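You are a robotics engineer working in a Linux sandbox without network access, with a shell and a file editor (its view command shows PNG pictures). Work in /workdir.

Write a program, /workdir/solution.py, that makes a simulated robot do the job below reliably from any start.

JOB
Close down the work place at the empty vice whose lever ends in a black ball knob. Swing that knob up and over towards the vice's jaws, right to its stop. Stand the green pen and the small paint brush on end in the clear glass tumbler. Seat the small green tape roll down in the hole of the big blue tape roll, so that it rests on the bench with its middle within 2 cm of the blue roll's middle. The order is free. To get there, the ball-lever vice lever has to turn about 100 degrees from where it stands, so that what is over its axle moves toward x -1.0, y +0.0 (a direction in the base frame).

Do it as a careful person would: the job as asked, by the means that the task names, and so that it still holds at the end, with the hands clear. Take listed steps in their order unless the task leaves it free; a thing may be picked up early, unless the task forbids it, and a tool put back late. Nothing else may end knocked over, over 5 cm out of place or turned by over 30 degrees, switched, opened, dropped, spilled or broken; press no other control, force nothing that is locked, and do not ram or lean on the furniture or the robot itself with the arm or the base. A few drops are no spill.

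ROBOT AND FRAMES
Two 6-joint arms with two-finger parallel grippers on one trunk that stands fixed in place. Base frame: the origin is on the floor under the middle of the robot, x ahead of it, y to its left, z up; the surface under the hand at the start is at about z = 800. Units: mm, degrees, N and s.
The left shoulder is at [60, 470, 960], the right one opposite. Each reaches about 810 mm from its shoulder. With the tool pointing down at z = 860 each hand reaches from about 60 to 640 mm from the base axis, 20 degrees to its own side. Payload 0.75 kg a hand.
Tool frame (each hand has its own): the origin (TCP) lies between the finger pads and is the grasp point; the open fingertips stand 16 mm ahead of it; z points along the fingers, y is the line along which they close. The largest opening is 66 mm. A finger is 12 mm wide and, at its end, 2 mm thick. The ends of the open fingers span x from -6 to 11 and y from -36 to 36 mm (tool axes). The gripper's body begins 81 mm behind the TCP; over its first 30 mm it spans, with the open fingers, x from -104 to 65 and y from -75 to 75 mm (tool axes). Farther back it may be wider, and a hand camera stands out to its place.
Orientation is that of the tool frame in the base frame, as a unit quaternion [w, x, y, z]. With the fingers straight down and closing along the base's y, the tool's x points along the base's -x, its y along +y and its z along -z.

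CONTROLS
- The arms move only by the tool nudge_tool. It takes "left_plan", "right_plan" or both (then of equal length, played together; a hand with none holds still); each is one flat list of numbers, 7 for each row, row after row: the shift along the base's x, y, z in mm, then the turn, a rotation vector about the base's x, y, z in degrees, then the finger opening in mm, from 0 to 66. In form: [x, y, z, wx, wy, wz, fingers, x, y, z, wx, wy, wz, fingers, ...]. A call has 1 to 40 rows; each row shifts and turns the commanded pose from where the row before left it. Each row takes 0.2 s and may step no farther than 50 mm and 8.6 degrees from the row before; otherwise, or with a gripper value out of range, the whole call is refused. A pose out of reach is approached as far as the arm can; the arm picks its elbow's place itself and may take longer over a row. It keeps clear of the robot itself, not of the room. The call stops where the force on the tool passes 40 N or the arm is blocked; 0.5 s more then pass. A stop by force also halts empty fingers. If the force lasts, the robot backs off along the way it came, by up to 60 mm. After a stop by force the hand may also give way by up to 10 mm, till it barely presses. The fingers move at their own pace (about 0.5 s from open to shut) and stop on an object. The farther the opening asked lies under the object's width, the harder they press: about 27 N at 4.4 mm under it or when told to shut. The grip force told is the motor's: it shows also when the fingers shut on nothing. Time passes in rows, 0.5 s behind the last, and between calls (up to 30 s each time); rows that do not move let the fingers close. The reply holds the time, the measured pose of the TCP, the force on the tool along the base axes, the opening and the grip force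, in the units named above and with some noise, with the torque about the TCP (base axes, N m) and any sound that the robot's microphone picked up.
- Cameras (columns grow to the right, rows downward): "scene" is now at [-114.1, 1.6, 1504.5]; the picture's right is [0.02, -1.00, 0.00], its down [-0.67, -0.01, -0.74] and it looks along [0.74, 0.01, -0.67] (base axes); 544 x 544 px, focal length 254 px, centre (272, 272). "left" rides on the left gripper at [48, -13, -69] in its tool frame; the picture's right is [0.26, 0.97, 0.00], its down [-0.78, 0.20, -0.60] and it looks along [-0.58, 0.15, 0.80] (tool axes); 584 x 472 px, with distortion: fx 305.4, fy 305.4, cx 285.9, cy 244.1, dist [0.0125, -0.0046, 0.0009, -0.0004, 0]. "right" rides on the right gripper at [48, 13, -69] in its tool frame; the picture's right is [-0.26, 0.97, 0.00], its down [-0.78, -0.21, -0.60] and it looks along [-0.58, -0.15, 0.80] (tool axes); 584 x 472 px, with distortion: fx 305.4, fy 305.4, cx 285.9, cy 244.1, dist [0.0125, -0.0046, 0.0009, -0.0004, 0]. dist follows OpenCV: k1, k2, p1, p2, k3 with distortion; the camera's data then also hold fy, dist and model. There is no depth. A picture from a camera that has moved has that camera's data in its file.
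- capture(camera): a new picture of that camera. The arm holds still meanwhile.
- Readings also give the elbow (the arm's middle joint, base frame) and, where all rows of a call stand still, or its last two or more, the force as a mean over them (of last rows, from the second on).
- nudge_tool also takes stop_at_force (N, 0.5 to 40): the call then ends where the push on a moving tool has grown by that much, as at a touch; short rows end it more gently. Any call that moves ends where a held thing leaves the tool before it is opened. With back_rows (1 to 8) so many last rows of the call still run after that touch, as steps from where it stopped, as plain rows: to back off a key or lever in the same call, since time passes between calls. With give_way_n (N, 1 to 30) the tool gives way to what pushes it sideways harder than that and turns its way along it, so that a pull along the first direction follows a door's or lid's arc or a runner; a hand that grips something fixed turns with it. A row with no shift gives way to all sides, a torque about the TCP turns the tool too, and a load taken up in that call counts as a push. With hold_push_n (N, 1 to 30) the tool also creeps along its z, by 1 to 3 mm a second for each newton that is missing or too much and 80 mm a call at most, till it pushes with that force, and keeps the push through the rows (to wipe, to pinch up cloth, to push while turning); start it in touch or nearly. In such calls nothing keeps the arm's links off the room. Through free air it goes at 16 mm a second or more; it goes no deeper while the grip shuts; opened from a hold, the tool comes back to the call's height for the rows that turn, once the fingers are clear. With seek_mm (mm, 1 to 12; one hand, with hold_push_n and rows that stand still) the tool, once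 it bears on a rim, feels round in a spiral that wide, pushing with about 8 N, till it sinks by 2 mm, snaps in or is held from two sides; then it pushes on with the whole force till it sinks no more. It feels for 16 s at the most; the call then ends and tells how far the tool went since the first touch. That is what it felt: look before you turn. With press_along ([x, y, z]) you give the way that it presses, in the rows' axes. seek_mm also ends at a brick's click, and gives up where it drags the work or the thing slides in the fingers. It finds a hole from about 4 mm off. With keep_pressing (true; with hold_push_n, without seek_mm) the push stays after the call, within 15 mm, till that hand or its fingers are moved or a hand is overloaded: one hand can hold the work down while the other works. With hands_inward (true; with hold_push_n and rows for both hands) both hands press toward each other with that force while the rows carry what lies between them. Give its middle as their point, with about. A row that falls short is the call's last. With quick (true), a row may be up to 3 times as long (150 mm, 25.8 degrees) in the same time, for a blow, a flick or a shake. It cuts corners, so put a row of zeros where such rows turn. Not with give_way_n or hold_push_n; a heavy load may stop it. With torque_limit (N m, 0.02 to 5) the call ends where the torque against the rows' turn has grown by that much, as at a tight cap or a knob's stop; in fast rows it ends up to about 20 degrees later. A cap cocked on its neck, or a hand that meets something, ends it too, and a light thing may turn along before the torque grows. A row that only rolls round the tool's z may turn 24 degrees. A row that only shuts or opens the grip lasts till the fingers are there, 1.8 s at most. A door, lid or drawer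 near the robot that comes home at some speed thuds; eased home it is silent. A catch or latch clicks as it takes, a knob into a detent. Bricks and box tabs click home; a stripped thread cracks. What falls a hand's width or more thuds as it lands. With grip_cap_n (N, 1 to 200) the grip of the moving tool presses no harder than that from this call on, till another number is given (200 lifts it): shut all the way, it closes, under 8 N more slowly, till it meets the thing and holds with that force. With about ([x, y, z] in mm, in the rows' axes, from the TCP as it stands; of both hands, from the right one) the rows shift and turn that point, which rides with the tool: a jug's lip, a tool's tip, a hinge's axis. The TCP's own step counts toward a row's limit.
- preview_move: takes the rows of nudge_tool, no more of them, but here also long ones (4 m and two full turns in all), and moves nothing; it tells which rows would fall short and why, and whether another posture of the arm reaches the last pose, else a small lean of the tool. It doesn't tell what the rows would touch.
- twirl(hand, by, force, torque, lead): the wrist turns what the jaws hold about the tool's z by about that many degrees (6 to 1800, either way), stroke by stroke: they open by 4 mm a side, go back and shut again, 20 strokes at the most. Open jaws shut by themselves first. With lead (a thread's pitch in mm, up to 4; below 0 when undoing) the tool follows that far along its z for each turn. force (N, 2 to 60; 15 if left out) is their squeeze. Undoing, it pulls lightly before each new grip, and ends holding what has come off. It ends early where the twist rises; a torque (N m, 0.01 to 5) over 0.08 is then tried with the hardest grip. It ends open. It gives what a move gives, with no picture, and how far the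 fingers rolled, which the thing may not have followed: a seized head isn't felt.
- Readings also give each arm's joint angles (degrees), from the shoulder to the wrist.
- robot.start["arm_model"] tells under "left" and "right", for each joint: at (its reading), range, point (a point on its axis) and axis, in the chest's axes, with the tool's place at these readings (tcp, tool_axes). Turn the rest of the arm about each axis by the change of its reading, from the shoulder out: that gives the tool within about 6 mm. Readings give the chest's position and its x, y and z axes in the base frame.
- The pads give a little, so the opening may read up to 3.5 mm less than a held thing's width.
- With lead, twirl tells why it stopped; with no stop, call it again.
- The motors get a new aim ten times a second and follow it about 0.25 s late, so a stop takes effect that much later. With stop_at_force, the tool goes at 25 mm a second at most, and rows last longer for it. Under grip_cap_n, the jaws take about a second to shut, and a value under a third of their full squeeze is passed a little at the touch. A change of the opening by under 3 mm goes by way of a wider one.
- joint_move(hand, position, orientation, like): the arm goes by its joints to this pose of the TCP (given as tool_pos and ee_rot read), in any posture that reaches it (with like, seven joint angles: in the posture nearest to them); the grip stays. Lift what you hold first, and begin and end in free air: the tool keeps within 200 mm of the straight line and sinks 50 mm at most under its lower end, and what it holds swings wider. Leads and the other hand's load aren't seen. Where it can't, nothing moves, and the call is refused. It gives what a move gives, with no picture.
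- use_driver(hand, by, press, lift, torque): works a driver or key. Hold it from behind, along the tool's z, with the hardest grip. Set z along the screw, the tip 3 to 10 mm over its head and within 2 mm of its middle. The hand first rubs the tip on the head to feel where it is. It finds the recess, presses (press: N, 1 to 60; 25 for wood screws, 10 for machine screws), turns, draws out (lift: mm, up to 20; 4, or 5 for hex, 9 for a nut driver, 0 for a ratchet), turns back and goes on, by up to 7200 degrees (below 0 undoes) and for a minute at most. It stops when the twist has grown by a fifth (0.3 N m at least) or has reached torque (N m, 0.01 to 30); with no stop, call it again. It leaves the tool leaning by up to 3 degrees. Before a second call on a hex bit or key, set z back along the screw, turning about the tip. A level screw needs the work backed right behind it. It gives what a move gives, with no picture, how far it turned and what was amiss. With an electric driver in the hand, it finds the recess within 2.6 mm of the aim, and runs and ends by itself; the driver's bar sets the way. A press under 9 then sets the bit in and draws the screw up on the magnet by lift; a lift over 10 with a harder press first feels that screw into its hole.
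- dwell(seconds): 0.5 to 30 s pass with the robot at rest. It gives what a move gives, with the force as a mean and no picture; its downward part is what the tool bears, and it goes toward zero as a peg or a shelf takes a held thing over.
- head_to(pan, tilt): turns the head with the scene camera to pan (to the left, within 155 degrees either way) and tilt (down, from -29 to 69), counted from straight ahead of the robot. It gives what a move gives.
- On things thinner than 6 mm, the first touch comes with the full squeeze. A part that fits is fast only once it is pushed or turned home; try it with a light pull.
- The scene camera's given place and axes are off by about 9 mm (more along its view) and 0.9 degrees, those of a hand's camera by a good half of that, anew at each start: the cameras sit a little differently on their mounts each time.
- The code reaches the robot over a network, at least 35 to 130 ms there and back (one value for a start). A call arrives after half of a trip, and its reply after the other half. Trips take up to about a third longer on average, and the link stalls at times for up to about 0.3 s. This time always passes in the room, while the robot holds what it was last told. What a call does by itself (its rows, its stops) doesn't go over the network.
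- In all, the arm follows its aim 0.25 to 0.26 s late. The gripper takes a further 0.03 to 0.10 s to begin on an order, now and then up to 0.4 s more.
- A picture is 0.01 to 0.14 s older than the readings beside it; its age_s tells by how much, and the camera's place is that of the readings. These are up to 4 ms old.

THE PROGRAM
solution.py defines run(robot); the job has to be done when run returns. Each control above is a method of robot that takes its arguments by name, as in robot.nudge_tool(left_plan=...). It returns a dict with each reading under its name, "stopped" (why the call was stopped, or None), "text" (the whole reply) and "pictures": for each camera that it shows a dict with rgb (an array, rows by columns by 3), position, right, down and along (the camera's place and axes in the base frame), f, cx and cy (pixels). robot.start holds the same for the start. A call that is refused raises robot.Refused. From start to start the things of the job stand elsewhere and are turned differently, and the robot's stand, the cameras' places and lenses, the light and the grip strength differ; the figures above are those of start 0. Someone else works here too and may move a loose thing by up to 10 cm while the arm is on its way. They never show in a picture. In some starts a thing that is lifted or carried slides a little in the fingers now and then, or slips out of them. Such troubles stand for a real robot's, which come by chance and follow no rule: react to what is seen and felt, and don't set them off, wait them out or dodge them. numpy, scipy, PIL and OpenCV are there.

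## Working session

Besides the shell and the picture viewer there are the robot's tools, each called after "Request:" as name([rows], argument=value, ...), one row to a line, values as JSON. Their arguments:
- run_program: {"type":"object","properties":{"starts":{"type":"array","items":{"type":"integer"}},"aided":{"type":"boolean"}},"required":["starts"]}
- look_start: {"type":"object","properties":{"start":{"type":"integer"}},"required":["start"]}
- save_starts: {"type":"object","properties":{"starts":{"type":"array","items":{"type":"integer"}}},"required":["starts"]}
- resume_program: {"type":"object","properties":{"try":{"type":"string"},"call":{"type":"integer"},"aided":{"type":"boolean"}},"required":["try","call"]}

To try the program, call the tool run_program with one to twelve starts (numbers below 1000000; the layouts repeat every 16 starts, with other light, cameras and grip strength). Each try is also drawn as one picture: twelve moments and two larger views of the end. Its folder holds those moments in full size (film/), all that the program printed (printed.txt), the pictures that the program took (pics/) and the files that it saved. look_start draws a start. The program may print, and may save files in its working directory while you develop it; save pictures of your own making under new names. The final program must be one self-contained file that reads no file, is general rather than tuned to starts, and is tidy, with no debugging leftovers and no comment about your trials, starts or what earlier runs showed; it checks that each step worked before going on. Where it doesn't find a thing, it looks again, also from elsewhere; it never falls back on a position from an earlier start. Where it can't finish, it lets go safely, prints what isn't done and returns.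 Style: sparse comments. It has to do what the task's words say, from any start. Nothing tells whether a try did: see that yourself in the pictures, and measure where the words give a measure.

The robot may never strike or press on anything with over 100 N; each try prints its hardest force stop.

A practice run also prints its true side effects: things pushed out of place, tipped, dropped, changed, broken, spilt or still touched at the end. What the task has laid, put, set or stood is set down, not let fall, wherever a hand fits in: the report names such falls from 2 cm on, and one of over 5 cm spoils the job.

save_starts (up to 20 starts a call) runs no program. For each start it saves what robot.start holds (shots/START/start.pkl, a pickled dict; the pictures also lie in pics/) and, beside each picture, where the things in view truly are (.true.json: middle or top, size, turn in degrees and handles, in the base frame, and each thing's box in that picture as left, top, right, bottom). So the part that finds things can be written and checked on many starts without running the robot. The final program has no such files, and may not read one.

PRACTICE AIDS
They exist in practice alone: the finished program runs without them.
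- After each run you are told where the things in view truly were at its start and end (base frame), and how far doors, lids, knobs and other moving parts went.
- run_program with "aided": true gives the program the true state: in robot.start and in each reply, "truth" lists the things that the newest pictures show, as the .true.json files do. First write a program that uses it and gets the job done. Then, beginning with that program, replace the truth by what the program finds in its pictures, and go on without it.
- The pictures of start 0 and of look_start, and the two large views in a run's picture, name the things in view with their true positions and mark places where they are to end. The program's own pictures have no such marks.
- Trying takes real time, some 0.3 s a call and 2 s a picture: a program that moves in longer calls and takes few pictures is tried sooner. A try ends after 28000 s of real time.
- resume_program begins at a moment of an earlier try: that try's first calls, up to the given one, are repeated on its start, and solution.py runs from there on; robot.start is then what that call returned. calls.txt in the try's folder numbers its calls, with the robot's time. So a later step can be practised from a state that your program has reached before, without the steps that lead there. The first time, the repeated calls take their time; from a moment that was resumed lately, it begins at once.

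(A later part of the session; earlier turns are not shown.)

```bash
cd /workdir && cat dev/p2b.py dev/p3.py
```

```text
# ---------------------------------------------------------------- finding things

GLIMPSE = 0.1  # the least share of a template that must be in sight


def ring(look, on, off, other=None, count=20):
    return [(look, *[r * heading(a) for r in (on, off, other or off)]) for a in np.arange(count) * 360 / count]


def flanks(look, outline):
    return [(look, [u, side * (w - 2), 0], *[[u, side * (w + 2), 0]] * 2) for u, w in outline for side in (-1, 1)]


def bone(first, last, aside, radius):
    return [[u, aside, 0, radius] for u in np.linspace(first, last, int((last - first) / 12) + 2)]


def across(look, on, off, sides):
    return [(look, [on, w, 0], *[[off, w, 0]] * 2) for w in sides]


class Shape:
    """A template, in whose cells one point has a look that two others lack, and a rough solid."""

    def __init__(self, name, height, enough, cells, wall=None, spheres=(), core=None, holds=(), width=0):
        self.name, self.z, self.enough, self.size = name, BENCH + height, enough, len(cells)
        self.cells = {look: np.array([c[1:] for c in cells if c[0] == look], float) for look in sorted({c[0] for c in cells})}
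        self.points = np.array([c[2] for c in cells], float)
        self.wall, self.core, self.holds, self.width = wall, core, holds, width
        self.spheres = np.array(spheres, float)

    def facing(self, view, p, R):
        """Round things show the same outline from all sides."""
        along = unit(p - view.C)
        axis = np.broadcast_to(R[..., 0], along.shape) if self is PEN else unit(np.cross(view.R[:, 1], along))
        side = unit(np.cross(along, axis))
        return np.stack([axis, side, np.cross(axis, side)], -1)

    def evidence(self, view, p, R):
        """Summed contrast and number of cells in sight, for a batch of poses."""
        if self in (PEN, BALL) and isinstance(view, View):
            R = self.facing(view, p, R)
        total = seen = 0
        for look, cells in self.cells.items():
            points = p[:, None] + cells.reshape(-1, 3) @ np.swapaxes(R, -1, -2)
            if self is TUMBLER and isinstance(view, View):
                rim = points[:, ::3]
                aside = 3.5 * unit(np.cross(np.cross(UP, rim - p[:, None]), rim - view.C))
                points = np.stack([rim, rim + aside, rim - aside], 2)
            on, a, b = np.moveaxis([view.at(one, points).reshape(len(p), -1, 3) for one in look.split(' or ')], 3, 0)
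            contrast = np.clip((on - np.maximum(a, b)).max(0), -0.3, 1)
            total, seen = total + np.nansum(contrast, 1), seen + np.isfinite(contrast).sum(1)
        return total, seen

    def in_sight(self, view, p, R):
        return self.evidence(view, p[None], R)[1][0] / self.size

    def score(self, views, p, R):
        total, seen = 0, 0.2 * self.size
        for v in views:
            found, counted = self.evidence(v, p, R)
            weight = np.minimum(300 / norm(v.C - p), 1.5) ** 2
            total, seen = total + weight * found, seen + weight * counted
        return total / seen


# Long things lie along their own x; holds are (where the lower end is, where to grip, how poor a hold it is).
GREEN_ROLL = Shape('green roll', 19, 0.5, ring('green', 22.3, 18.3) + ring('green', 28, 12, count=10), wall=(23.8, 7.2),
                   spheres=[[*22 * heading(a)[:2], -9.5, 10.5] for a in range(0, 360, 20)], width=14.4)
BLUE_ROLL = Shape('blue roll', 25, 0.4, ring('tan', 39.3, 43, 47, 36) + ring('solid', 39.3, 47, 10, 10), wall=(47, 9))
TUMBLER = Shape('tumbler', 92, 0.3, ring('solid or shade', 38, 34.5, 41.5, 48), wall=(38, 1.5))
PEN = Shape('pen', 4.5, 0.45, flanks('green', [(u, 4) for u in range(-55, 56, 10)])
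            + across('green', 60.5, 65, (-2, 0, 2)) + across('green', -60.5, -65, (-2, 0, 2))
            + [('solid', [u, 0, 0], [u, 4, 0], [u, -4, 0]) for u in (67, 70)],
            spheres=bone(-59, 69, 0, 4.5), core='green', holds=[(73, -50, 0), (-63, 52, 0.3)], width=8)
BRUSH = Shape('brush', 7, 0.45, flanks('tan', [(-42, 10), (-30, 11.3), (-17, 10), (-8, 8.5), (0, 7.5), (15, 10), (22, 13), (30, 15.7)])
              + flanks('solid', [(48, 17), (72, 17.5), (95, 18)]) + across('tan', -49.5, -54.5, (-1, 1))
              + across('tan', 35, 39.5, (-8, 8)) + across('dark', 67, 61, (-8, 8)) + across('solid', 99.5, 104.5, (-8, 8)),
              spheres=bone(-43, 20, 0, 10) + bone(26, 96, -11, 7) + bone(32, 96, 0, 7) + bone(26, 96, 11, 7),
              core='tan', holds=[(102, -2, 0), (102, -27, 2)], width=22)
BALL = Shape('ball knob', 203, 0.44, ring('dark', 14, 19, 23, 16) + ring('shade', 14, 19, 23, 16), spheres=[[0, 0, 0, 17]], width=33)


class Thing:
    def __init__(self, shape, p, R=np.eye(3), score=1.0):
        self.shape, self.p, self.R, self.score = shape, p, R, score

    @property
    def sure(self):
        return self.score >= self.shape.enough

    def spheres(self):
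        return np.c_[self.p + self.shape.spheres[:, :3] @ self.R.T, self.shape.spheres[:, 3]]

    def distance(self, points):
        if self.shape.wall:
            (radius, half), d = self.shape.wall, points - self.p
            return np.hypot(np.maximum(np.abs(norm(d[..., :2]) - radius) - half, 0), np.maximum(d[..., 2], 0))
        spheres = self.spheres()
        distance, nearest = KDTree(spheres[:, :3]).query(points, distance_upper_bound=90)
        return np.minimum(distance, 90) - np.r_[spheres[:, 3], 0][nearest]


class Mosaic:
    """The pictures blended on a level plane."""
    STEP = 1.5

    def __init__(self, views, looks, z, low, high):
        self.low = np.array(low, float)
        x, y = np.meshgrid(*[np.arange(a, b, self.STEP) for a, b in zip(low, high)])
        self.points = np.stack([x, y, np.full_like(x, z)], -1)
        sums, weights = {look: 0 for look in looks}, 1e-6
        for v in views:
            pixels, weight = v.project(self.points), (300 / norm(self.points - v.C)) ** 3
            weight = weight * (lookup(v.free.astype(np.float32), pixels) > 0.99)
            weights = weights + weight
            for look in looks:
                sums[look] = sums[look] + weight * np.nan_to_num(lookup(v.looks[look], pixels))
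        self.looks = {look: np.where(weights > 1e-5, sums[look] / weights, np.nan).astype(np.float32) for look in looks}

    def at(self, look, points):
        return lookup(self.looks[look], (points[..., :2] - self.low) / self.STEP)


def climb(score, middle, spread, rounds=10, count=160):
    """Cross-entropy search for the best parameters near middle."""
    draws = np.random.default_rng(0)
    middle, cover = np.array(middle, float), np.diag(np.square(spread, dtype=float))
    for _ in range(rounds):
        tries = draws.multivariate_normal(middle, cover, count)
        best = tries[np.argsort(-score(tries))[:count // 8]]
        cover = 0.7 * (best - middle).T @ (best - middle) / len(best) + 0.15 * cover
        middle = best.mean(0)
    return middle, score(middle[None])[0]


def refine(thing, views, spread=(2.5, 2.5, 4), trust=0.0):
    """The best match near the thing; trust is what each square millimetre away from it costs."""
    shape = thing.shape
    views = [v for v in views if shape.in_sight(v, thing.p, thing.R) > GLIMPSE]
    if not views:
        return Thing(shape, thing.p, thing.R, 0)
    best, score = climb(lambda t: shape.score(views, t[:, :3], turn(t[:, 3:] * UP) @ thing.R) - trust * norm(t[:, :3] - thing.p) ** 2,
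                        np.r_[thing.p, 0], [*spread, spread[0] if shape.core else 1e-3])
    R = turn(best[3] * UP) @ thing.R
    if shape is PEN and shape.score(views, best[None, :3], R * [-1, -1, 1])[0] > score:
        R = R * [-1, -1, 1]
    return Thing(shape, best[:3], R, score)


def anchor(thing, views):
    """The thing as a landmark of known height."""
    shown = [(i, v) for i, v in enumerate(views) if v.arm and thing.shape.in_sight(v, thing.p, thing.R) > 0.95]
    fits = [(i, v, refine(thing, [v], (1.5, 1.5, 1e-3))) for i, v in shown]
    return np.r_[thing.p[:2], thing.shape.z], [(i, v.flat(v.project(fit.p))[0]) for i, v, fit in fits if fit.sure]


def best_match(shape, views, places, yaws, scores):
    """The best of the few most promising places, after refining each. A sure match shows in two views at least."""
    found, scores = [], scores.copy()
    for _ in range(4):
        k = scores.argmax()
        thing = refine(Thing(shape, places[k], turn(yaws[k] * UP)), views)
        second = np.sort([0] + [shape.score([v], thing.p[None], thing.R)[0] for v in views])[-2]
        found.append(Thing(shape, thing.p, thing.R, min(thing.score, max(1.6 * second, 0.7 * shape.enough))))
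        scores[norm(places - places[k]) < 25] = -np.inf
    return max(found, key=lambda thing: thing.score)


def search(shape, views, low, high, z=None):
    """The best match of a shape, as it lies or stands on the bench, between two corners."""
    if shape is BALL:
        places = np.c_[tuple(grid(*[np.arange(a, b, 5.0) for a, b in zip(low, high)], [z or shape.z]))]
        return best_match(shape, views, places, np.zeros(len(places)), shape.score(views, places, np.eye(3)))
    plan = Mosaic(views, set(' or '.join(shape.cells).split(' or ')), z or shape.z, np.array(low) - 60, np.array(high) + 60)
    places, yaws = plan.points[40:-40, 40:-40].reshape(-1, 3), np.zeros(1)
    if shape.core:
        likely = np.argsort(-np.nan_to_num(plan.at(shape.core, places)))[:len(places) // 25]
        places, yaws = places[np.sort(likely)[::2]], np.arange(0, 360, 4)
    parts = np.array_split(places, len(places) // 20000 + 1)
    scores = np.array([np.concatenate([shape.evidence(plan, part, turn(yaw * UP))[0] for part in parts]) for yaw in yaws])
    return best_match(shape, views, places, yaws[scores.argmax(0)], scores.max(0))


def search_knob(views, axle):
    """The best match of the knob on its arc."""
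    angle, outward, aside = grid(np.arange(LEVER_OPEN - 6, LEVER_SHUT + 15, 1.2), *[np.arange(-16, 17, 4)] * 2)
    places = axle + (LEVER + outward[:, None]) * lever_line(angle) + aside[:, None] * [0, 1, 0]
    return best_match(BALL, views, places, np.zeros(len(places)), BALL.score(views, places, np.eye(3)))


def standing(t, tumbler, end):
    """Poses from rows of: the foot (from the middle of the tumbler's floor), where the rim is crossed, and the roll."""
    foot = tumbler.p + t[:, :3] - DEPTH * UP
    down = unit(foot - tumbler.p - t[:, 3:5] @ np.eye(2, 3))
    side = unit(np.cross(heading(t[:, 5]), down))
    R = np.stack([down, side, np.cross(down, side)], -1) * [np.sign(end), np.sign(end), 1]
    return foot - abs(end) * down, R


def search_tumbler(shape, views, tumbler):
    """The best match of a long thing standing in the tumbler."""
    draws, found = np.random.default_rng(0), []
    for end in sorted({hold[0] for hold in shape.holds}):
        def score(t):
            outside = np.maximum(norm(t[:, :2]) - 33, 0) + np.maximum(norm(t[:, 3:5]) - 35, 0) + np.maximum(np.abs(t[:, 2] - 5) - 12, 0)
            return shape.score(views, *standing(t, tumbler, end)) - 0.03 * outside

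        lean = draws.uniform(0, 360, 6000)
        tries = np.c_[draws.uniform(-28, 28, (6000, 2)), np.zeros(6000), draws.uniform(22, 34, (6000, 1)) * heading(lean)[:, :2],
                      lean + draws.normal(0, 15, 6000)]
        for start in tries[np.argsort(-score(tries))[:4]]:
            best, value = climb(score, start, [4, 4, 4, 3, 3, 15], rounds=14)
            p, R = standing(best[None], tumbler, end)
            found.append(Thing(shape, p[0], R[0], value))
    return max(found, key=lambda thing: thing.score)


# ---------------------------------------------------------------- obstacles

class Room:
    """The things of the job, the vice, and the heights of all else: what hides the blue mat from every side."""
    STEP, LOW, SIZE = 6.0, np.array([90.0, -840.0, BENCH]), (140, 281, 70)
    VICE = [(-352, -148, 15, 49), (-150, 45, 25, 30)]  # boxes about the axle: from x, to x, half width, top

    def __init__(self, views, things):
        self.things = things
        x, y, self.levels = [self.LOW[k] + self.STEP * np.arange(n) for k, n in enumerate(self.SIZE)]
        points = np.stack(np.meshgrid(x, y, self.levels[2:42:2], indexing='ij'), -1)
        self.ground = points[:, :, 0] * [1, 1, 0]
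        votes = sum(np.nan_to_num(v.at('mat', points)) * (1 if v.arm else 1.5) for v in views)
        clear = votes > np.minimum(1.4, 0.5 * votes.max(2, keepdims=True) + 0.2)
        height = np.where(clear.any(2), clear.argmax(2), 20) * 12.0
        front = np.argmax((height == 0).mean(1) > 0.4) + 2
        height[:front], self.front = 0, x[front]
        for shape, thing in things.items():
            level = self.ground + thing.p * UP
            if shape is not BALL:
                height[norm(level - thing.p) < sum(shape.wall) + 16 if shape.wall else thing.distance(level) < 16] = 0
        self.height = ndimage.grey_closing(ndimage.grey_opening(height, size=2), size=7)
        self.place_vice()

    def place_vice(self):
        """Puts the vice where the knob of its open lever tells."""
        height = self.height.copy()
        self.axle = self.things[BALL].p - LEVER * lever_line(LEVER_OPEN) if BALL in self.things else None
        for near, far, half, top in self.VICE if BALL in self.things else ():
            x, y, _ = np.moveaxis(self.ground - self.axle, -1, 0)
            height[(x > near) & (x < far) & (np.abs(y) < half)] = self.axle[2] + top - BENCH - 6
        solid = (height[..., None] > 0) & (self.levels - BENCH <= height[..., None] + 9)
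        self.field = ndimage.distance_transform_edt(~solid) * self.STEP

    def distance(self, points, skip=()):
        index = np.moveaxis((points - self.LOW) / self.STEP, -1, 0)
        gap = ndimage.map_coordinates(self.field, index, order=1, mode='nearest')
        for shape, thing in self.things.items():
            if shape not in skip:
                gap = np.minimum(gap, thing.distance(points))
        if BALL in self.things and BALL not in skip:
            gap = np.minimum(gap, rod_distance(points, self.axle, self.things[BALL].p))
        return gap


def rod_distance(points, a, b):
    share = np.clip(((points - a) * (b - a)).sum(-1) / ((b - a) ** 2).sum(-1), 0, 1)
    return norm(points - a - share[..., None] * (b - a)) - 6


# ---------------------------------------------------------------- arms

# Joint offsets, shift and tilt of the arm's foot, shift and tilt of its camera.
ERROR_SPREAD = np.array([1.5, 1, 1, 3, 3, 3, 3, 3, 3, 0.15, 0.15, 0.15, 6, 6, 6, 0.5, 0.5, 0.5])

# The gripper as spheres (x, y, z, radius) in the tool frame; the finger's y counts from its pad.
BODY = np.array([[x, y, -94, 13] for x in (-12, 12) for y in np.linspace(-62, 62, 7)]
                + [[x, 0, -104, 25] for x in (-82, -60, -38)] + [[47, y, -88, 20] for y in (-13, 13)]
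                + [[35, 0, -115, 25], [0, 0, -125, 40], [0, 0, -160, 36], [0, 0, -200, 42]], float)
CLAW = np.array([[x * min(5 + 0.31 * d, 24), y * min(2 + 0.39 * d, 26), TIP - d, 0]
                 for d in (0, 10, 22, 36, 50, 62, 78) for x, y in ((-1, 0), (1, 0), (-1, 1), (0, 1), (1, 1))])


def hand_spheres(opening):
    claw = CLAW + [0, opening / 2, 0, 0]
    return np.vstack([BODY, claw, claw * [1, -1, 1, 1]])


def between(stations, count):
    return np.vstack([np.linspace(a, b, count, endpoint=False) for a, b in zip(stations, stations[1:])] + [stations[-1]])


class Arm:
    """One arm. Joint angles are as the motors read them; poses are the true ones."""

    def __init__(self, robot, side):
        self.robot, self.side = robot, side
        self.sign = 1 if side == 'left' else -1
        self.reply = robot.start
        self.chain = Chain(robot.start['arm_model'][side], np.array(robot.start['chest position']))
        self.error = np.zeros(len(ERROR_SPREAD))
        self.eye = View(robot.start['pictures'][side])
        p, R = self.chain.pose(self.q)
        self.mount = R.T @ (self.eye.C - p), R.T @ self.eye.R
        self.aim = self.load = self.corners = self.way_out = None
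        self.grip = OPEN
        self.drag = np.zeros((2, 6))

    @property
    def q(self):
        w, x, y, z = self.reply[self.side + '_ee_rot']
        return self.chain.solve(np.array(self.reply[self.side + '_tool_pos']), Rotation.from_quat([x, y, z, w]).as_matrix())

    @property
    def opening(self):
        return self.reply[self.side + '_opening']

    def pose(self, q=None, error=None):
        error = self.error if error is None else error
        p, R = self.chain.pose((self.q if q is None else q) + error[:6])
        foot, tilt = self.chain.points[1], turn(error[9:12])
        return (p - foot) @ tilt.T + foot + error[6:9], tilt @ R

    def solve(self, p, R):
        foot, tilt = self.chain.points[1], turn(self.error[9:12])
        return self.chain.solve((p - foot - self.error[6:9]) @ tilt + foot, tilt.T @ R) - self.error[:6]

    def strain(self, q):
        """Grows near joint limits, a straight elbow and a straight wrist; infinite beyond them."""
        low, high = np.maximum(self.chain.low, [-180, -180, 22, -150, 7, -180]), np.minimum(self.chain.high, [180, 180, 180, 150, 180, 180])
        room = np.nan_to_num(np.minimum(q - low, high - q), nan=-1)
        soft = (np.maximum(1 - room / [10, 10, 25, 60, 25, 12], 0) ** 2).sum(-1)
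        return np.where(room.min(-1) > 2, 3 * soft, np.inf)

    # The hand camera.

    def lens(self, error=None):
        error = self.error[12:] if error is None else error
        return self.mount[0] + error[:3], turn(error[3:]) @ self.mount[1]

    def camera(self, q, error=None):
        error = self.error if error is None else error
        (p, R), (offset, axes) = self.pose(q, error), self.lens(error[12:])
        return p + R @ offset, R @ axes

    def camera_slopes(self, q):
        C, R = self.camera(q)
        changed = [self.camera(q, self.error + 0.01 * e) for e in np.eye(len(self.error))]
        return np.stack([np.c_[c - C, turn_of(r @ np.swapaxes(R, 1, 2))] for c, r in changed], -1) / 0.01

    def sight_fingers(self, views):
        """Places the camera on the gripper by where it sees the open fingertips."""
        self.corners = self.eye.flat(finger_corners(views))
        self.error[12:15] = least_squares(lambda shift: self.corner_misfit(np.r_[shift, 0, 0, 0]), np.zeros(3)).x
        for v in views:
            v.free = self.open_view(OPEN)

    def corner_misfit(self, error):
        offset, axes = self.lens(error)
        local = (np.array([[5, -OPEN / 2, TIP], [5, OPEN / 2, TIP]]) - offset) @ axes
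        return 300 * (local[:, :2] / local[:, 2:] - self.corners).ravel()

    def open_view(self, opening, load=None):
        """The part of the camera's picture that the fingers and their load leave free."""
        hidden = np.zeros(self.eye.rgb.shape[:2], np.uint8)
        offset, axes = self.lens()
        for side in (-1, 1):
            local = ((FINGER + [0, opening / 2, 0]) * [1, side, 1] - offset) @ axes
            outline = cv2.convexHull(self.eye.pixels(local).astype(np.int32))
            cv2.fillConvexPoly(hidden, outline, 1)
            cv2.polylines(hidden, [outline], True, 1, 7)
        for *centre, radius in load.spheres() if load else ():
            local = (centre + (radius + 2) * np.vstack([heading(np.arange(0, 360, 30)), UP, -UP]) - offset) @ axes
            if local[:, 2].min() > 15:
                cv2.fillConvexPoly(hidden, cv2.convexHull(self.eye.pixels(local).astype(np.int32)), 1)
        return hidden == 0

    def look(self, distance=300, past=None):
        """A picture of what lies at about that distance, beyond the load if one is given."""
        view = View(self.robot.capture(camera=self.side)['pictures'][self.side], self, distance)
        view.free = self.open_view(self.opening, past)
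        return view

    # Motion.

    def lead(self, q, way):
        """How far the command must lie beyond q to carry the arm's weight and, moving that way, overcome its friction."""
        p, R, axes, points = self.chain.frames(q)
        torque = np.zeros(q.shape)
        for centre, mass, count in ((points[..., 2, :], 0.8, 2), (points[..., 4, :], 0.6, 3), (p - 110 * R[..., 2], 0.75, 6)):
            torque[..., :count] += (axes * np.cross(centre[..., None, :] - points, -0.0098 * mass * UP)).sum(-1)[..., :count]
        sag = torque * [0, 0.175, 0, 0.6, 0, 0] + [0, 0.09, 0.32, 0, 0, 0]
        friction = np.abs(torque) * [0, 0.075, 0, 0, 0, 0] + [0.15, 0.52, 0.4, 0.12, 0.2, 0.22]
        return way * friction - sag + (self.drag[0] * (1 - way) + self.drag[1] * (1 + way)) / 2

    def command(self, control, **arguments):
        try:
            self.reply = getattr(self.robot, control)(**arguments)
        except self.robot.Refused as refusal:
            raise Trouble(f'the {self.side} arm refused: {refusal}') from refusal
        if self.reply['stopped']:
            self.aim = None
            raise Trouble(f"the {self.side} arm stopped: {self.reply['stopped']}")

    def jump(self, q):
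        """A joint move, after which the commanded pose is known."""
        aim = q + self.lead(q, 0)
        p, R = self.chain.pose(aim)
        x, y, z, w = Rotation.from_matrix(R).as_quat()
        self.command('joint_move', hand=self.side, position=p.tolist(), orientation=[w, x, y, z], like=np.insert(aim, 2, 0).tolist())
        self.aim = aim

    def steps(self, path):
        p, R = self.chain.pose(path)
        return np.c_[np.diff(p, axis=0), turn_of(R[1:] @ np.swapaxes(R[:-1], 1, 2))]

    def send(self, aims):
        if self.aim is None:
            self.jump(self.q)
        path = np.vstack([self.aim, aims])
        rows = self.steps(path)
        parts = np.maximum(norm(rows[:, :3]) / 44, norm(rows[:, 3:]) / 7.8).astype(int) + 1
        path = np.vstack([between(pair, n)[:-1] for pair, n in zip(zip(path, path[1:]), parts)] + [path[-1]])
        rows = np.c_[self.steps(path), np.full(len(path) - 1, self.grip)]
        for chunk in np.array_split(rows, (len(rows) + 39) // 40):
            self.command('nudge_tool', **{self.side + '_plan': chunk.ravel().tolist()})
        self.aim = path[-1]

    def follow(self, path, pace=32.0, learn=True):
        """Leads the joints through the path, at most pace millimetres a row."""
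        path = between(np.vstack([self.q, path]), 8)
        if not np.isfinite(path).all():
            raise Trouble('the way is out of reach')
        rows = self.steps(path)
        length = np.r_[0, np.cumsum(np.maximum(norm(rows[:, :3]), 4.6 * norm(rows[:, 3:])) + 1e-9)]
        share = np.cumsum(np.r_[0, 0.5, np.ones(int(length[-1] / pace)), 0.5, 0.15])
        path = np.stack([np.interp(share / share[-1] * length[-1], length, joint) for joint in path.T], 1)
        way = np.clip(np.diff(path, axis=0) / np.diff(share)[:, None] / 0.04, -1, 1)
        aims = path[1:] + self.lead(path[1:], way)
        self.send(np.vstack([aims, aims[-1]]))
        for side in (0, 1) if learn else ():
            moved = way[-1] * (2 * side - 1) > 0.9
            self.drag[side] = np.clip(self.drag[side] + 0.7 * moved * (path[-1] - self.q), -0.7, 0.7)

    def straight(self, p, R=None):
        start, axes = self.pose()
        share = np.linspace(0, 1, 9)[1:, None]
        return self.solve(start + share * (p - start), turn(share * turn_of((axes if R is None else R) @ axes.T)) @ axes)

    def settle(self, p, R, tolerance=1.0, tries=4, learn=True):
        """Corrects until the tool is at the pose; returns how far off it stays."""
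        for _ in range(tries):
            if norm(self.pose()[0] - p) < tolerance:
                break
            self.follow(self.solve(p, R), learn=learn)
        return norm(self.pose()[0] - p)

    def glide(self, p, R=None, pace=14.0, learn=True):
        self.follow(self.straight(p, R), pace, learn)

    def squeeze(self, grip):
        """Moves the fingers while the joints rest."""
        self.grip = float(np.clip(grip, 0, OPEN))
        self.send(np.tile(self.q + self.lead(self.q, 0), (6, 1)))

    def withdraw(self):
        """Leaves a tight place by the way noted on entering it, as far as the arm reaches."""
        if self.way_out:
            (up, back), (p, R) = self.way_out, self.pose()
            path = self.straight(p + up * UP - back * R[:, 2])
            path = path[np.isfinite(path).all(1).cumprod() > 0]
            if len(path):
                self.follow(path, 14)
        self.way_out = None

    def carried(self):
        p, R = self.pose()
        return Thing(self.load.shape, p + R @ self.load.p, R @ self.load.R)
```

```bash
cd /workdir && cat dev/p4.py
```

```text
# ---------------------------------------------------------------- planning

class Planner:
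    """Weighs postures against the arm's limits and the obstacles."""

    def __init__(self, room):
        self.room = room

    def gap(self, arm, q, opening, skip=(), load=None):
        """Least clearance of the hand, forearm and load. That of fingers and load counts for more."""
        p, R = arm.pose(q)
        spheres = np.vstack([hand_spheres(opening), load.spheres()]) if load else hand_spheres(opening)
        elbow, wrist = np.moveaxis(arm.chain.frames(q + arm.error[:6])[3][..., [2, 4], :], -2, 0)
        forearm = np.stack([wrist + share * (elbow - wrist) for share in (0.2, 0.4, 0.6)], -2)
        points = np.concatenate([forearm, p[..., None, :] + spheres[:, :3] @ np.swapaxes(R, -1, -2)], -2)
        radii, bulky = np.r_[36, 36, 36, spheres[:, 3]], np.arange(len(spheres) + 3) < len(BODY) + 3
        gap = np.minimum(self.room.distance(points, skip), np.where(bulky, points[..., 2] - BENCH, np.inf)) - radii
        return (gap * np.where(bulky, 1, 2.5)).min(-1)

    def cost(self, arm, q, opening, skip=(), load=None):
        cost = arm.strain(q)
        ok = np.isfinite(cost)
        if ok.any():
            gap = self.gap(arm, q[ok], opening, skip, load)
            cost[ok] += np.where(gap > 2, 8 * np.maximum(1 - gap / 32, 0) ** 2, np.inf)
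        return cost

    def route(self, arm, goal):
        """Joint stations to the goal, lifting the arm at the shoulder where that gives more room."""
        lift, options = np.eye(6)[1], []
        for first, last in zip(*grid(*[[0, 6, 14, 26]] * 2)):
            stations = np.array([arm.q, arm.q - first * lift, goal - last * lift, goal])
            path = np.vstack([between(stations[:2], 3)[1:], between(stations[1:3], 24), between(stations[2:], 3)[:-1]])
            if stations[:, 1].min() > arm.chain.low[1] + 2:
                gap = self.gap(arm, path, max(arm.opening, arm.grip), load=arm.load)
                over = arm.pose(path)[0][:, 2].min() - min(arm.pose(stations[[0, 3]])[0][:, 2])
                options.append(((np.maximum(1 - gap / 45, 0) ** 3).sum() + 0.012 * (first + last) - 0.02 * min(over, 0), gap.min(), stations))
        _, gap, stations = min(options, key=lambda option: option[0])
        if gap < min(0, self.gap(arm, arm.q, arm.opening, load=arm.load) - 1):
            raise Trouble('no free way for the arm')
        return stations[1:]

    def viewpoints(self, arm, thing, near, distance):
        """Postures like near from which the hand camera has the thing in clear sight, from different sides."""
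        near = arm.q if near is None else near
        usual, (offset, axes) = arm.pose(near)[1], arm.lens()
        choices = np.concatenate([attitude(*grid(np.arange(-180, 180, 20), np.arange(-30, 81, 15))), [usual]])
        k, ahead, aside, reach = grid(np.arange(len(choices)), [-0.15, -0.35], np.linspace(-0.6, 0.6, 5), [distance, distance + 50])
        R = choices[k]
        sight = apply(R, unit(np.c_[ahead, aside - offset[1] / distance, np.ones(len(k))]))
        C = thing.p + thing.R @ thing.shape.points.mean(0) - reach[:, None] * sight
        q = arm.solve(C - apply(R, offset), R)
        marks = thing.p + thing.shape.points @ thing.R.T
        free = arm.open_view(arm.opening if arm.load else arm.grip, arm.load)
        seen = np.nan_to_num(lookup(free.astype(np.float32), arm.eye.pixels((marks - C[:, None]) @ (R @ axes)))).mean(1)
        slant = 0 if thing.shape is BALL else np.maximum(np.degrees(np.arccos(-sight[:, 2])) - 22, 0) ** 2 / 160
        unlike = norm(turn_of(R @ usual.T)) / (50 if thing.shape is TUMBLER else 25) + np.abs(q - near).max(1) / 60
        cost = 8 * (1 - seen) + slant + (reach - distance) / 80 + unlike + np.maximum(48 - q[:, 2], 0) / 6
        cost = np.where(np.isfinite(arm.strain(q)), cost, np.inf)
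        best = np.argsort(cost)[:600]
        q, C, R, sight, cost = q[best], C[best], R[best], sight[best], cost[best]
        rays = marks[::4, None] + np.linspace(0.08, 0.7, 12)[:, None] * (C[:, None, None] - marks[::4, None])
        cost += 8 * (self.room.distance(rays, [thing.shape]).min(2) < 4).mean(1)
        cost += self.cost(arm, q, max(arm.opening, arm.grip), load=arm.load)
        lowest = hand_spheres(OPEN) if not arm.load else np.vstack([hand_spheres(OPEN), arm.load.spheres()])
        cost[(C[:, 2:] + R[:, 2] @ (lowest[:, :3] - offset).T).min(1) < BENCH + 35] = np.inf
        if arm.load:
            cost += np.clip((self.room.front + 50 - (C + R @ (arm.load.p - offset))[:, 0]) / 15, 0, 6)
        chosen = []
        while len(chosen) < 3 and np.isfinite(cost).any():
            k = cost.argmin()
            chosen.append(q[k])
            cost = cost + 12 * np.maximum(1 - norm(sight - sight[k]) / 0.4, 0)
        if not chosen:
            raise Trouble(f'no place to see the {thing.shape.name} from')
        return chosen

    def grasps(self, thing):
        """Candidate tool poses on a thing that lies on the bench, its lower end in its own frame, and how poor each hold is."""
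        shape = thing.shape
        raised = thing.p[2] - shape.z
        if shape is GREEN_ROLL:
            side, flip, tilt = grid(np.arange(0, 360, 20), [-90, 90], [-15, 0, 15])
            spot, R = thing.p + shape.wall[0] * heading(side), attitude(side + flip, tilt)
            tips, feet, cost = BENCH + raised + 9.5, np.zeros(len(side)), np.abs(tilt) / 20
        else:
            k, tilt, twist, way = grid(np.arange(len(shape.holds)), [-33, -24, -15, -5], [0, -7, 7], [1, -1])
            feet, grips, cost = np.array(shape.holds, float)[k].T
            spot = thing.p + grips[:, None] * thing.R[:, 0]
            R = attitude(bearing(thing.R[:, 0]) + np.where(feet * way > 0, 180, 0) + twist, way * tilt)
            tips, cost = BENCH + (raised if raised > 5 else min(raised, 0) / 2), cost + np.abs(twist) / 5 + (tilt / 33) ** 2 + 4 * (way < 0)
        p = spot - 11 * R[..., 2]
        p[:, 2] = tips - TIP * R[:, 2, 2] + 5 * np.abs(R[:, 2, 0])
        return p, R, feet, cost

    def rests(self, load, foot, goal):
        """Candidate tool poses in which the load rests in the goal thing, and how far from ideal each is."""
        if load.shape is GREEN_ROLL:
            R = turn(np.arange(0, 360, 15)[:, None] * UP) @ load.R.T
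            outward = unit(apply(R, -load.p) * [1, 1, 0])
            p = goal.p + (GREEN_ROLL.z - BLUE_ROLL.z) * UP - 3.5 * outward - apply(R, load.p)
            return p, R, np.zeros(len(p))
        if load.shape is BRUSH:
            lean = np.arange(0.0, 360, 15)
            feet, rolls = 4 * heading(lean), [0, 180]
        else:
            lean, along, aside = grid(np.arange(0.0, 360, 15), np.arange(-4, 23, 5), np.arange(-16, 17, 8))
            feet, rolls = along[:, None] * heading(lean) + aside[:, None] * heading(lean + 90), np.arange(0, 360, 20)
        t = np.c_[feet[:, :2], np.full(len(lean), 4), RIM_CROSSING[load.shape] * heading(lean)[:, :2], lean]
        cost = (np.maximum(norm(feet) - 14, 0) / 8) ** 2 + np.abs(norm(t[:, :2] - t[:, 3:5]) - 18) / 20
        other = self.room.things.get(PEN if load.shape is BRUSH else BRUSH)
        if other and norm(other.p - goal.p) < 60:
            p, R = standing(t, goal, foot)
            points = p[:, None, None] + (load.shape.spheres[:, :3] @ np.swapaxes(R, 1, 2))[:, None] + np.arange(0, 110, 10)[:, None, None] * UP
            gap = (other.distance(points) - load.shape.spheres[:, 3]).min((1, 2))
            cost = cost + 5 * np.maximum(1 - gap / 10, 0) ** 2
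        best = []
        for direction in np.unique(lean):
            own = np.nonzero(lean == direction)[0]
            best.append(own[cost[own].argmin()])
        k, roll = grid(best, rolls)
        p, R = standing(t[k] + roll[:, None] * np.eye(6)[5], goal, foot)
        R = R @ load.R.T
        return p - apply(R, load.p), R, cost[k] + 3 * np.maximum(R[:, 2, 2] + 0.7, 0)

    def placing(self, arm, load, foot, goal):
        """The best pose in which to let go of the load: (cost, position, axes)."""
        p, R, cost = self.rests(load, foot, goal)
        width, rise = load.shape.width, RISE[goal.shape]
        stages = [(0.3 * rise * UP, width), (0.6 * rise * UP, width), (rise * UP, width)]
        if goal.shape is TUMBLER:
            stages.append((-55 * R[..., 2], width + 14))
        skip = [load.shape, BLUE_ROLL] if goal.shape is BLUE_ROLL else [load.shape]
        cost = cost + self.cost(arm, arm.solve(p, R), width + 14, skip)
        for shift, opening in stages:
            ok = np.isfinite(cost)
            if ok.any():
                cost[ok] += 0.4 * self.cost(arm, arm.solve((p + shift)[ok], R[ok]), opening, skip)
        k = cost.argmin()
        return cost[k], p[k], R[k]

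    def picking(self, arms, thing, goal):
        """The best way to take the thing so that it can be put in the goal: (arm, position, axes, lower end)."""
        p, R, feet, poor = self.grasps(thing)
        options = []
        for arm in arms:
            opening = thing.shape.width + SPREAD[thing.shape]
            cost = poor + self.cost(arm, arm.solve(p, R), opening, [thing.shape])
            cost = cost + 0.5 * self.cost(arm, arm.solve(p + HOVER * UP, R), opening, [thing.shape])
            cost = cost + 0.3 * arm.strain(arm.solve(p + 2.5 * HOVER * UP, R)).clip(0, 10)
            for k in np.argsort(cost)[:14]:
                if np.isfinite(cost[k]):
                    total = cost[k] + self.placing(arm, in_hand(thing, p[k], R[k]), feet[k], goal)[0]
                    options.append((total, arm, p[k], R[k], feet[k]))
        best = min(options, key=lambda option: option[0], default=[np.inf])
        if not np.isfinite(best[0]):
            raise Trouble(f'no way to reach the {thing.shape.name}')
        return best[1:]

    def holding_knob(self, arm, angle, R, back=0):
        """Joint angles and cost of tool axes at the knob, or that far behind it."""
        knob = self.room.axle + LEVER * lever_line(angle)
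        p = knob - back * R[..., 2]
        gap = (rod_distance(p[..., None, :] + BODY[:, :3] @ np.swapaxes(R, -1, -2), self.room.axle, knob) - BODY[:, 3]).min(-1)
        q = arm.solve(p, R)
        return q, self.cost(arm, q, OPEN, [BALL]) + np.where(gap > 3, 8 * np.maximum(1 - gap / 25, 0) ** 2, np.inf)

    def swing(self, arm, angles):
        """The tool's axes for leading the knob through these angles.

        At both ends shoulder and elbow should turn the same way: against each other, their friction reads as a large force."""
        skew, dip = np.meshgrid(-arm.sign * np.arange(0, 61, 10), np.arange(-15, 130, 0.8), indexing='ij')
        rod, ahead = [lever_line(angles + a)[:, None, None] for a in (0, 90)]
        skew, pivot = np.radians(skew)[..., None], np.radians(angles[:, None, None] + dip)[..., None]
        y = np.cos(skew) * [0, 1, 0] + np.sin(skew) * ahead
        z = np.cos(pivot) * rod + np.sin(pivot) * np.cross(y, rod)
        R = np.stack([np.cross(y, z), y, z], -1)
        last, total = self.holding_knob(arm, angles[0], R[0])
        total, before = total + self.holding_knob(arm, angles[0], R[0], 50)[1] + np.abs(skew[..., 0]), []
        for angle, gain, axes in zip(angles[1:], np.diff(angles), R[1:]):
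            q, cost = self.holding_knob(arm, angle, axes)
            change = np.nan_to_num(q[:, None] - last[:, :, None])
            together = np.maximum(change[..., 1:3].min(-1), -change[..., 1:3].max(-1))
            against = 0 if LEVER_REGRIP < angle <= LEVER_SHUT else np.maximum(1 - together / 1.4, 0)
            ways = total[..., None] + (2 + gain / 2) * against + 0.03 * np.square(change).max(-1) / gain
            last, total = q, ways.min(1) + gain * (cost / 15 + (50 / np.nan_to_num(q[..., 2], nan=1)) ** 3)
            before.append(ways.argmin(1))
        total = total + self.holding_knob(arm, angles[-1], R[-1], 60)[1]
        if not np.isfinite(total.min()):
            raise Trouble('no way to reach the knob')
        hold, *pivots = np.unravel_index(total.argmin(), total.shape)
        for choice in before[::-1]:
            pivots.insert(0, choice[hold, pivots[0]])
        return R[np.arange(len(angles)), hold, pivots]


HOVER = 40.0
SPREAD = {GREEN_ROLL: 15, PEN: 24, BRUSH: 22}
RISE = {BLUE_ROLL: 45, TUMBLER: 110}
RIM_CROSSING = {BRUSH: 22, PEN: 26}


def in_hand(thing, p, R):
    """The thing in the frame of a tool that closes on it at this pose."""
    where, axes = R.T @ (thing.p - p), R.T @ thing.R
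    if thing.shape.holds:
        grip = where - (where @ axes[:, 0]) * axes[:, 0]
        long = unit(axes[:, 0] * [1, 0, 1])
        where = grip * [1, 0, 1] + (where @ axes[:, 0]) * long
        side = np.array([0, np.sign(axes[1, 1]), 0])
        axes = np.c_[long, side, np.cross(long, side)]
    else:
        where[1] = np.sign(where[1]) * np.sqrt(max(thing.shape.wall[0] ** 2 - where[0] ** 2, 0))
    return Thing(thing.shape, where, axes)
```

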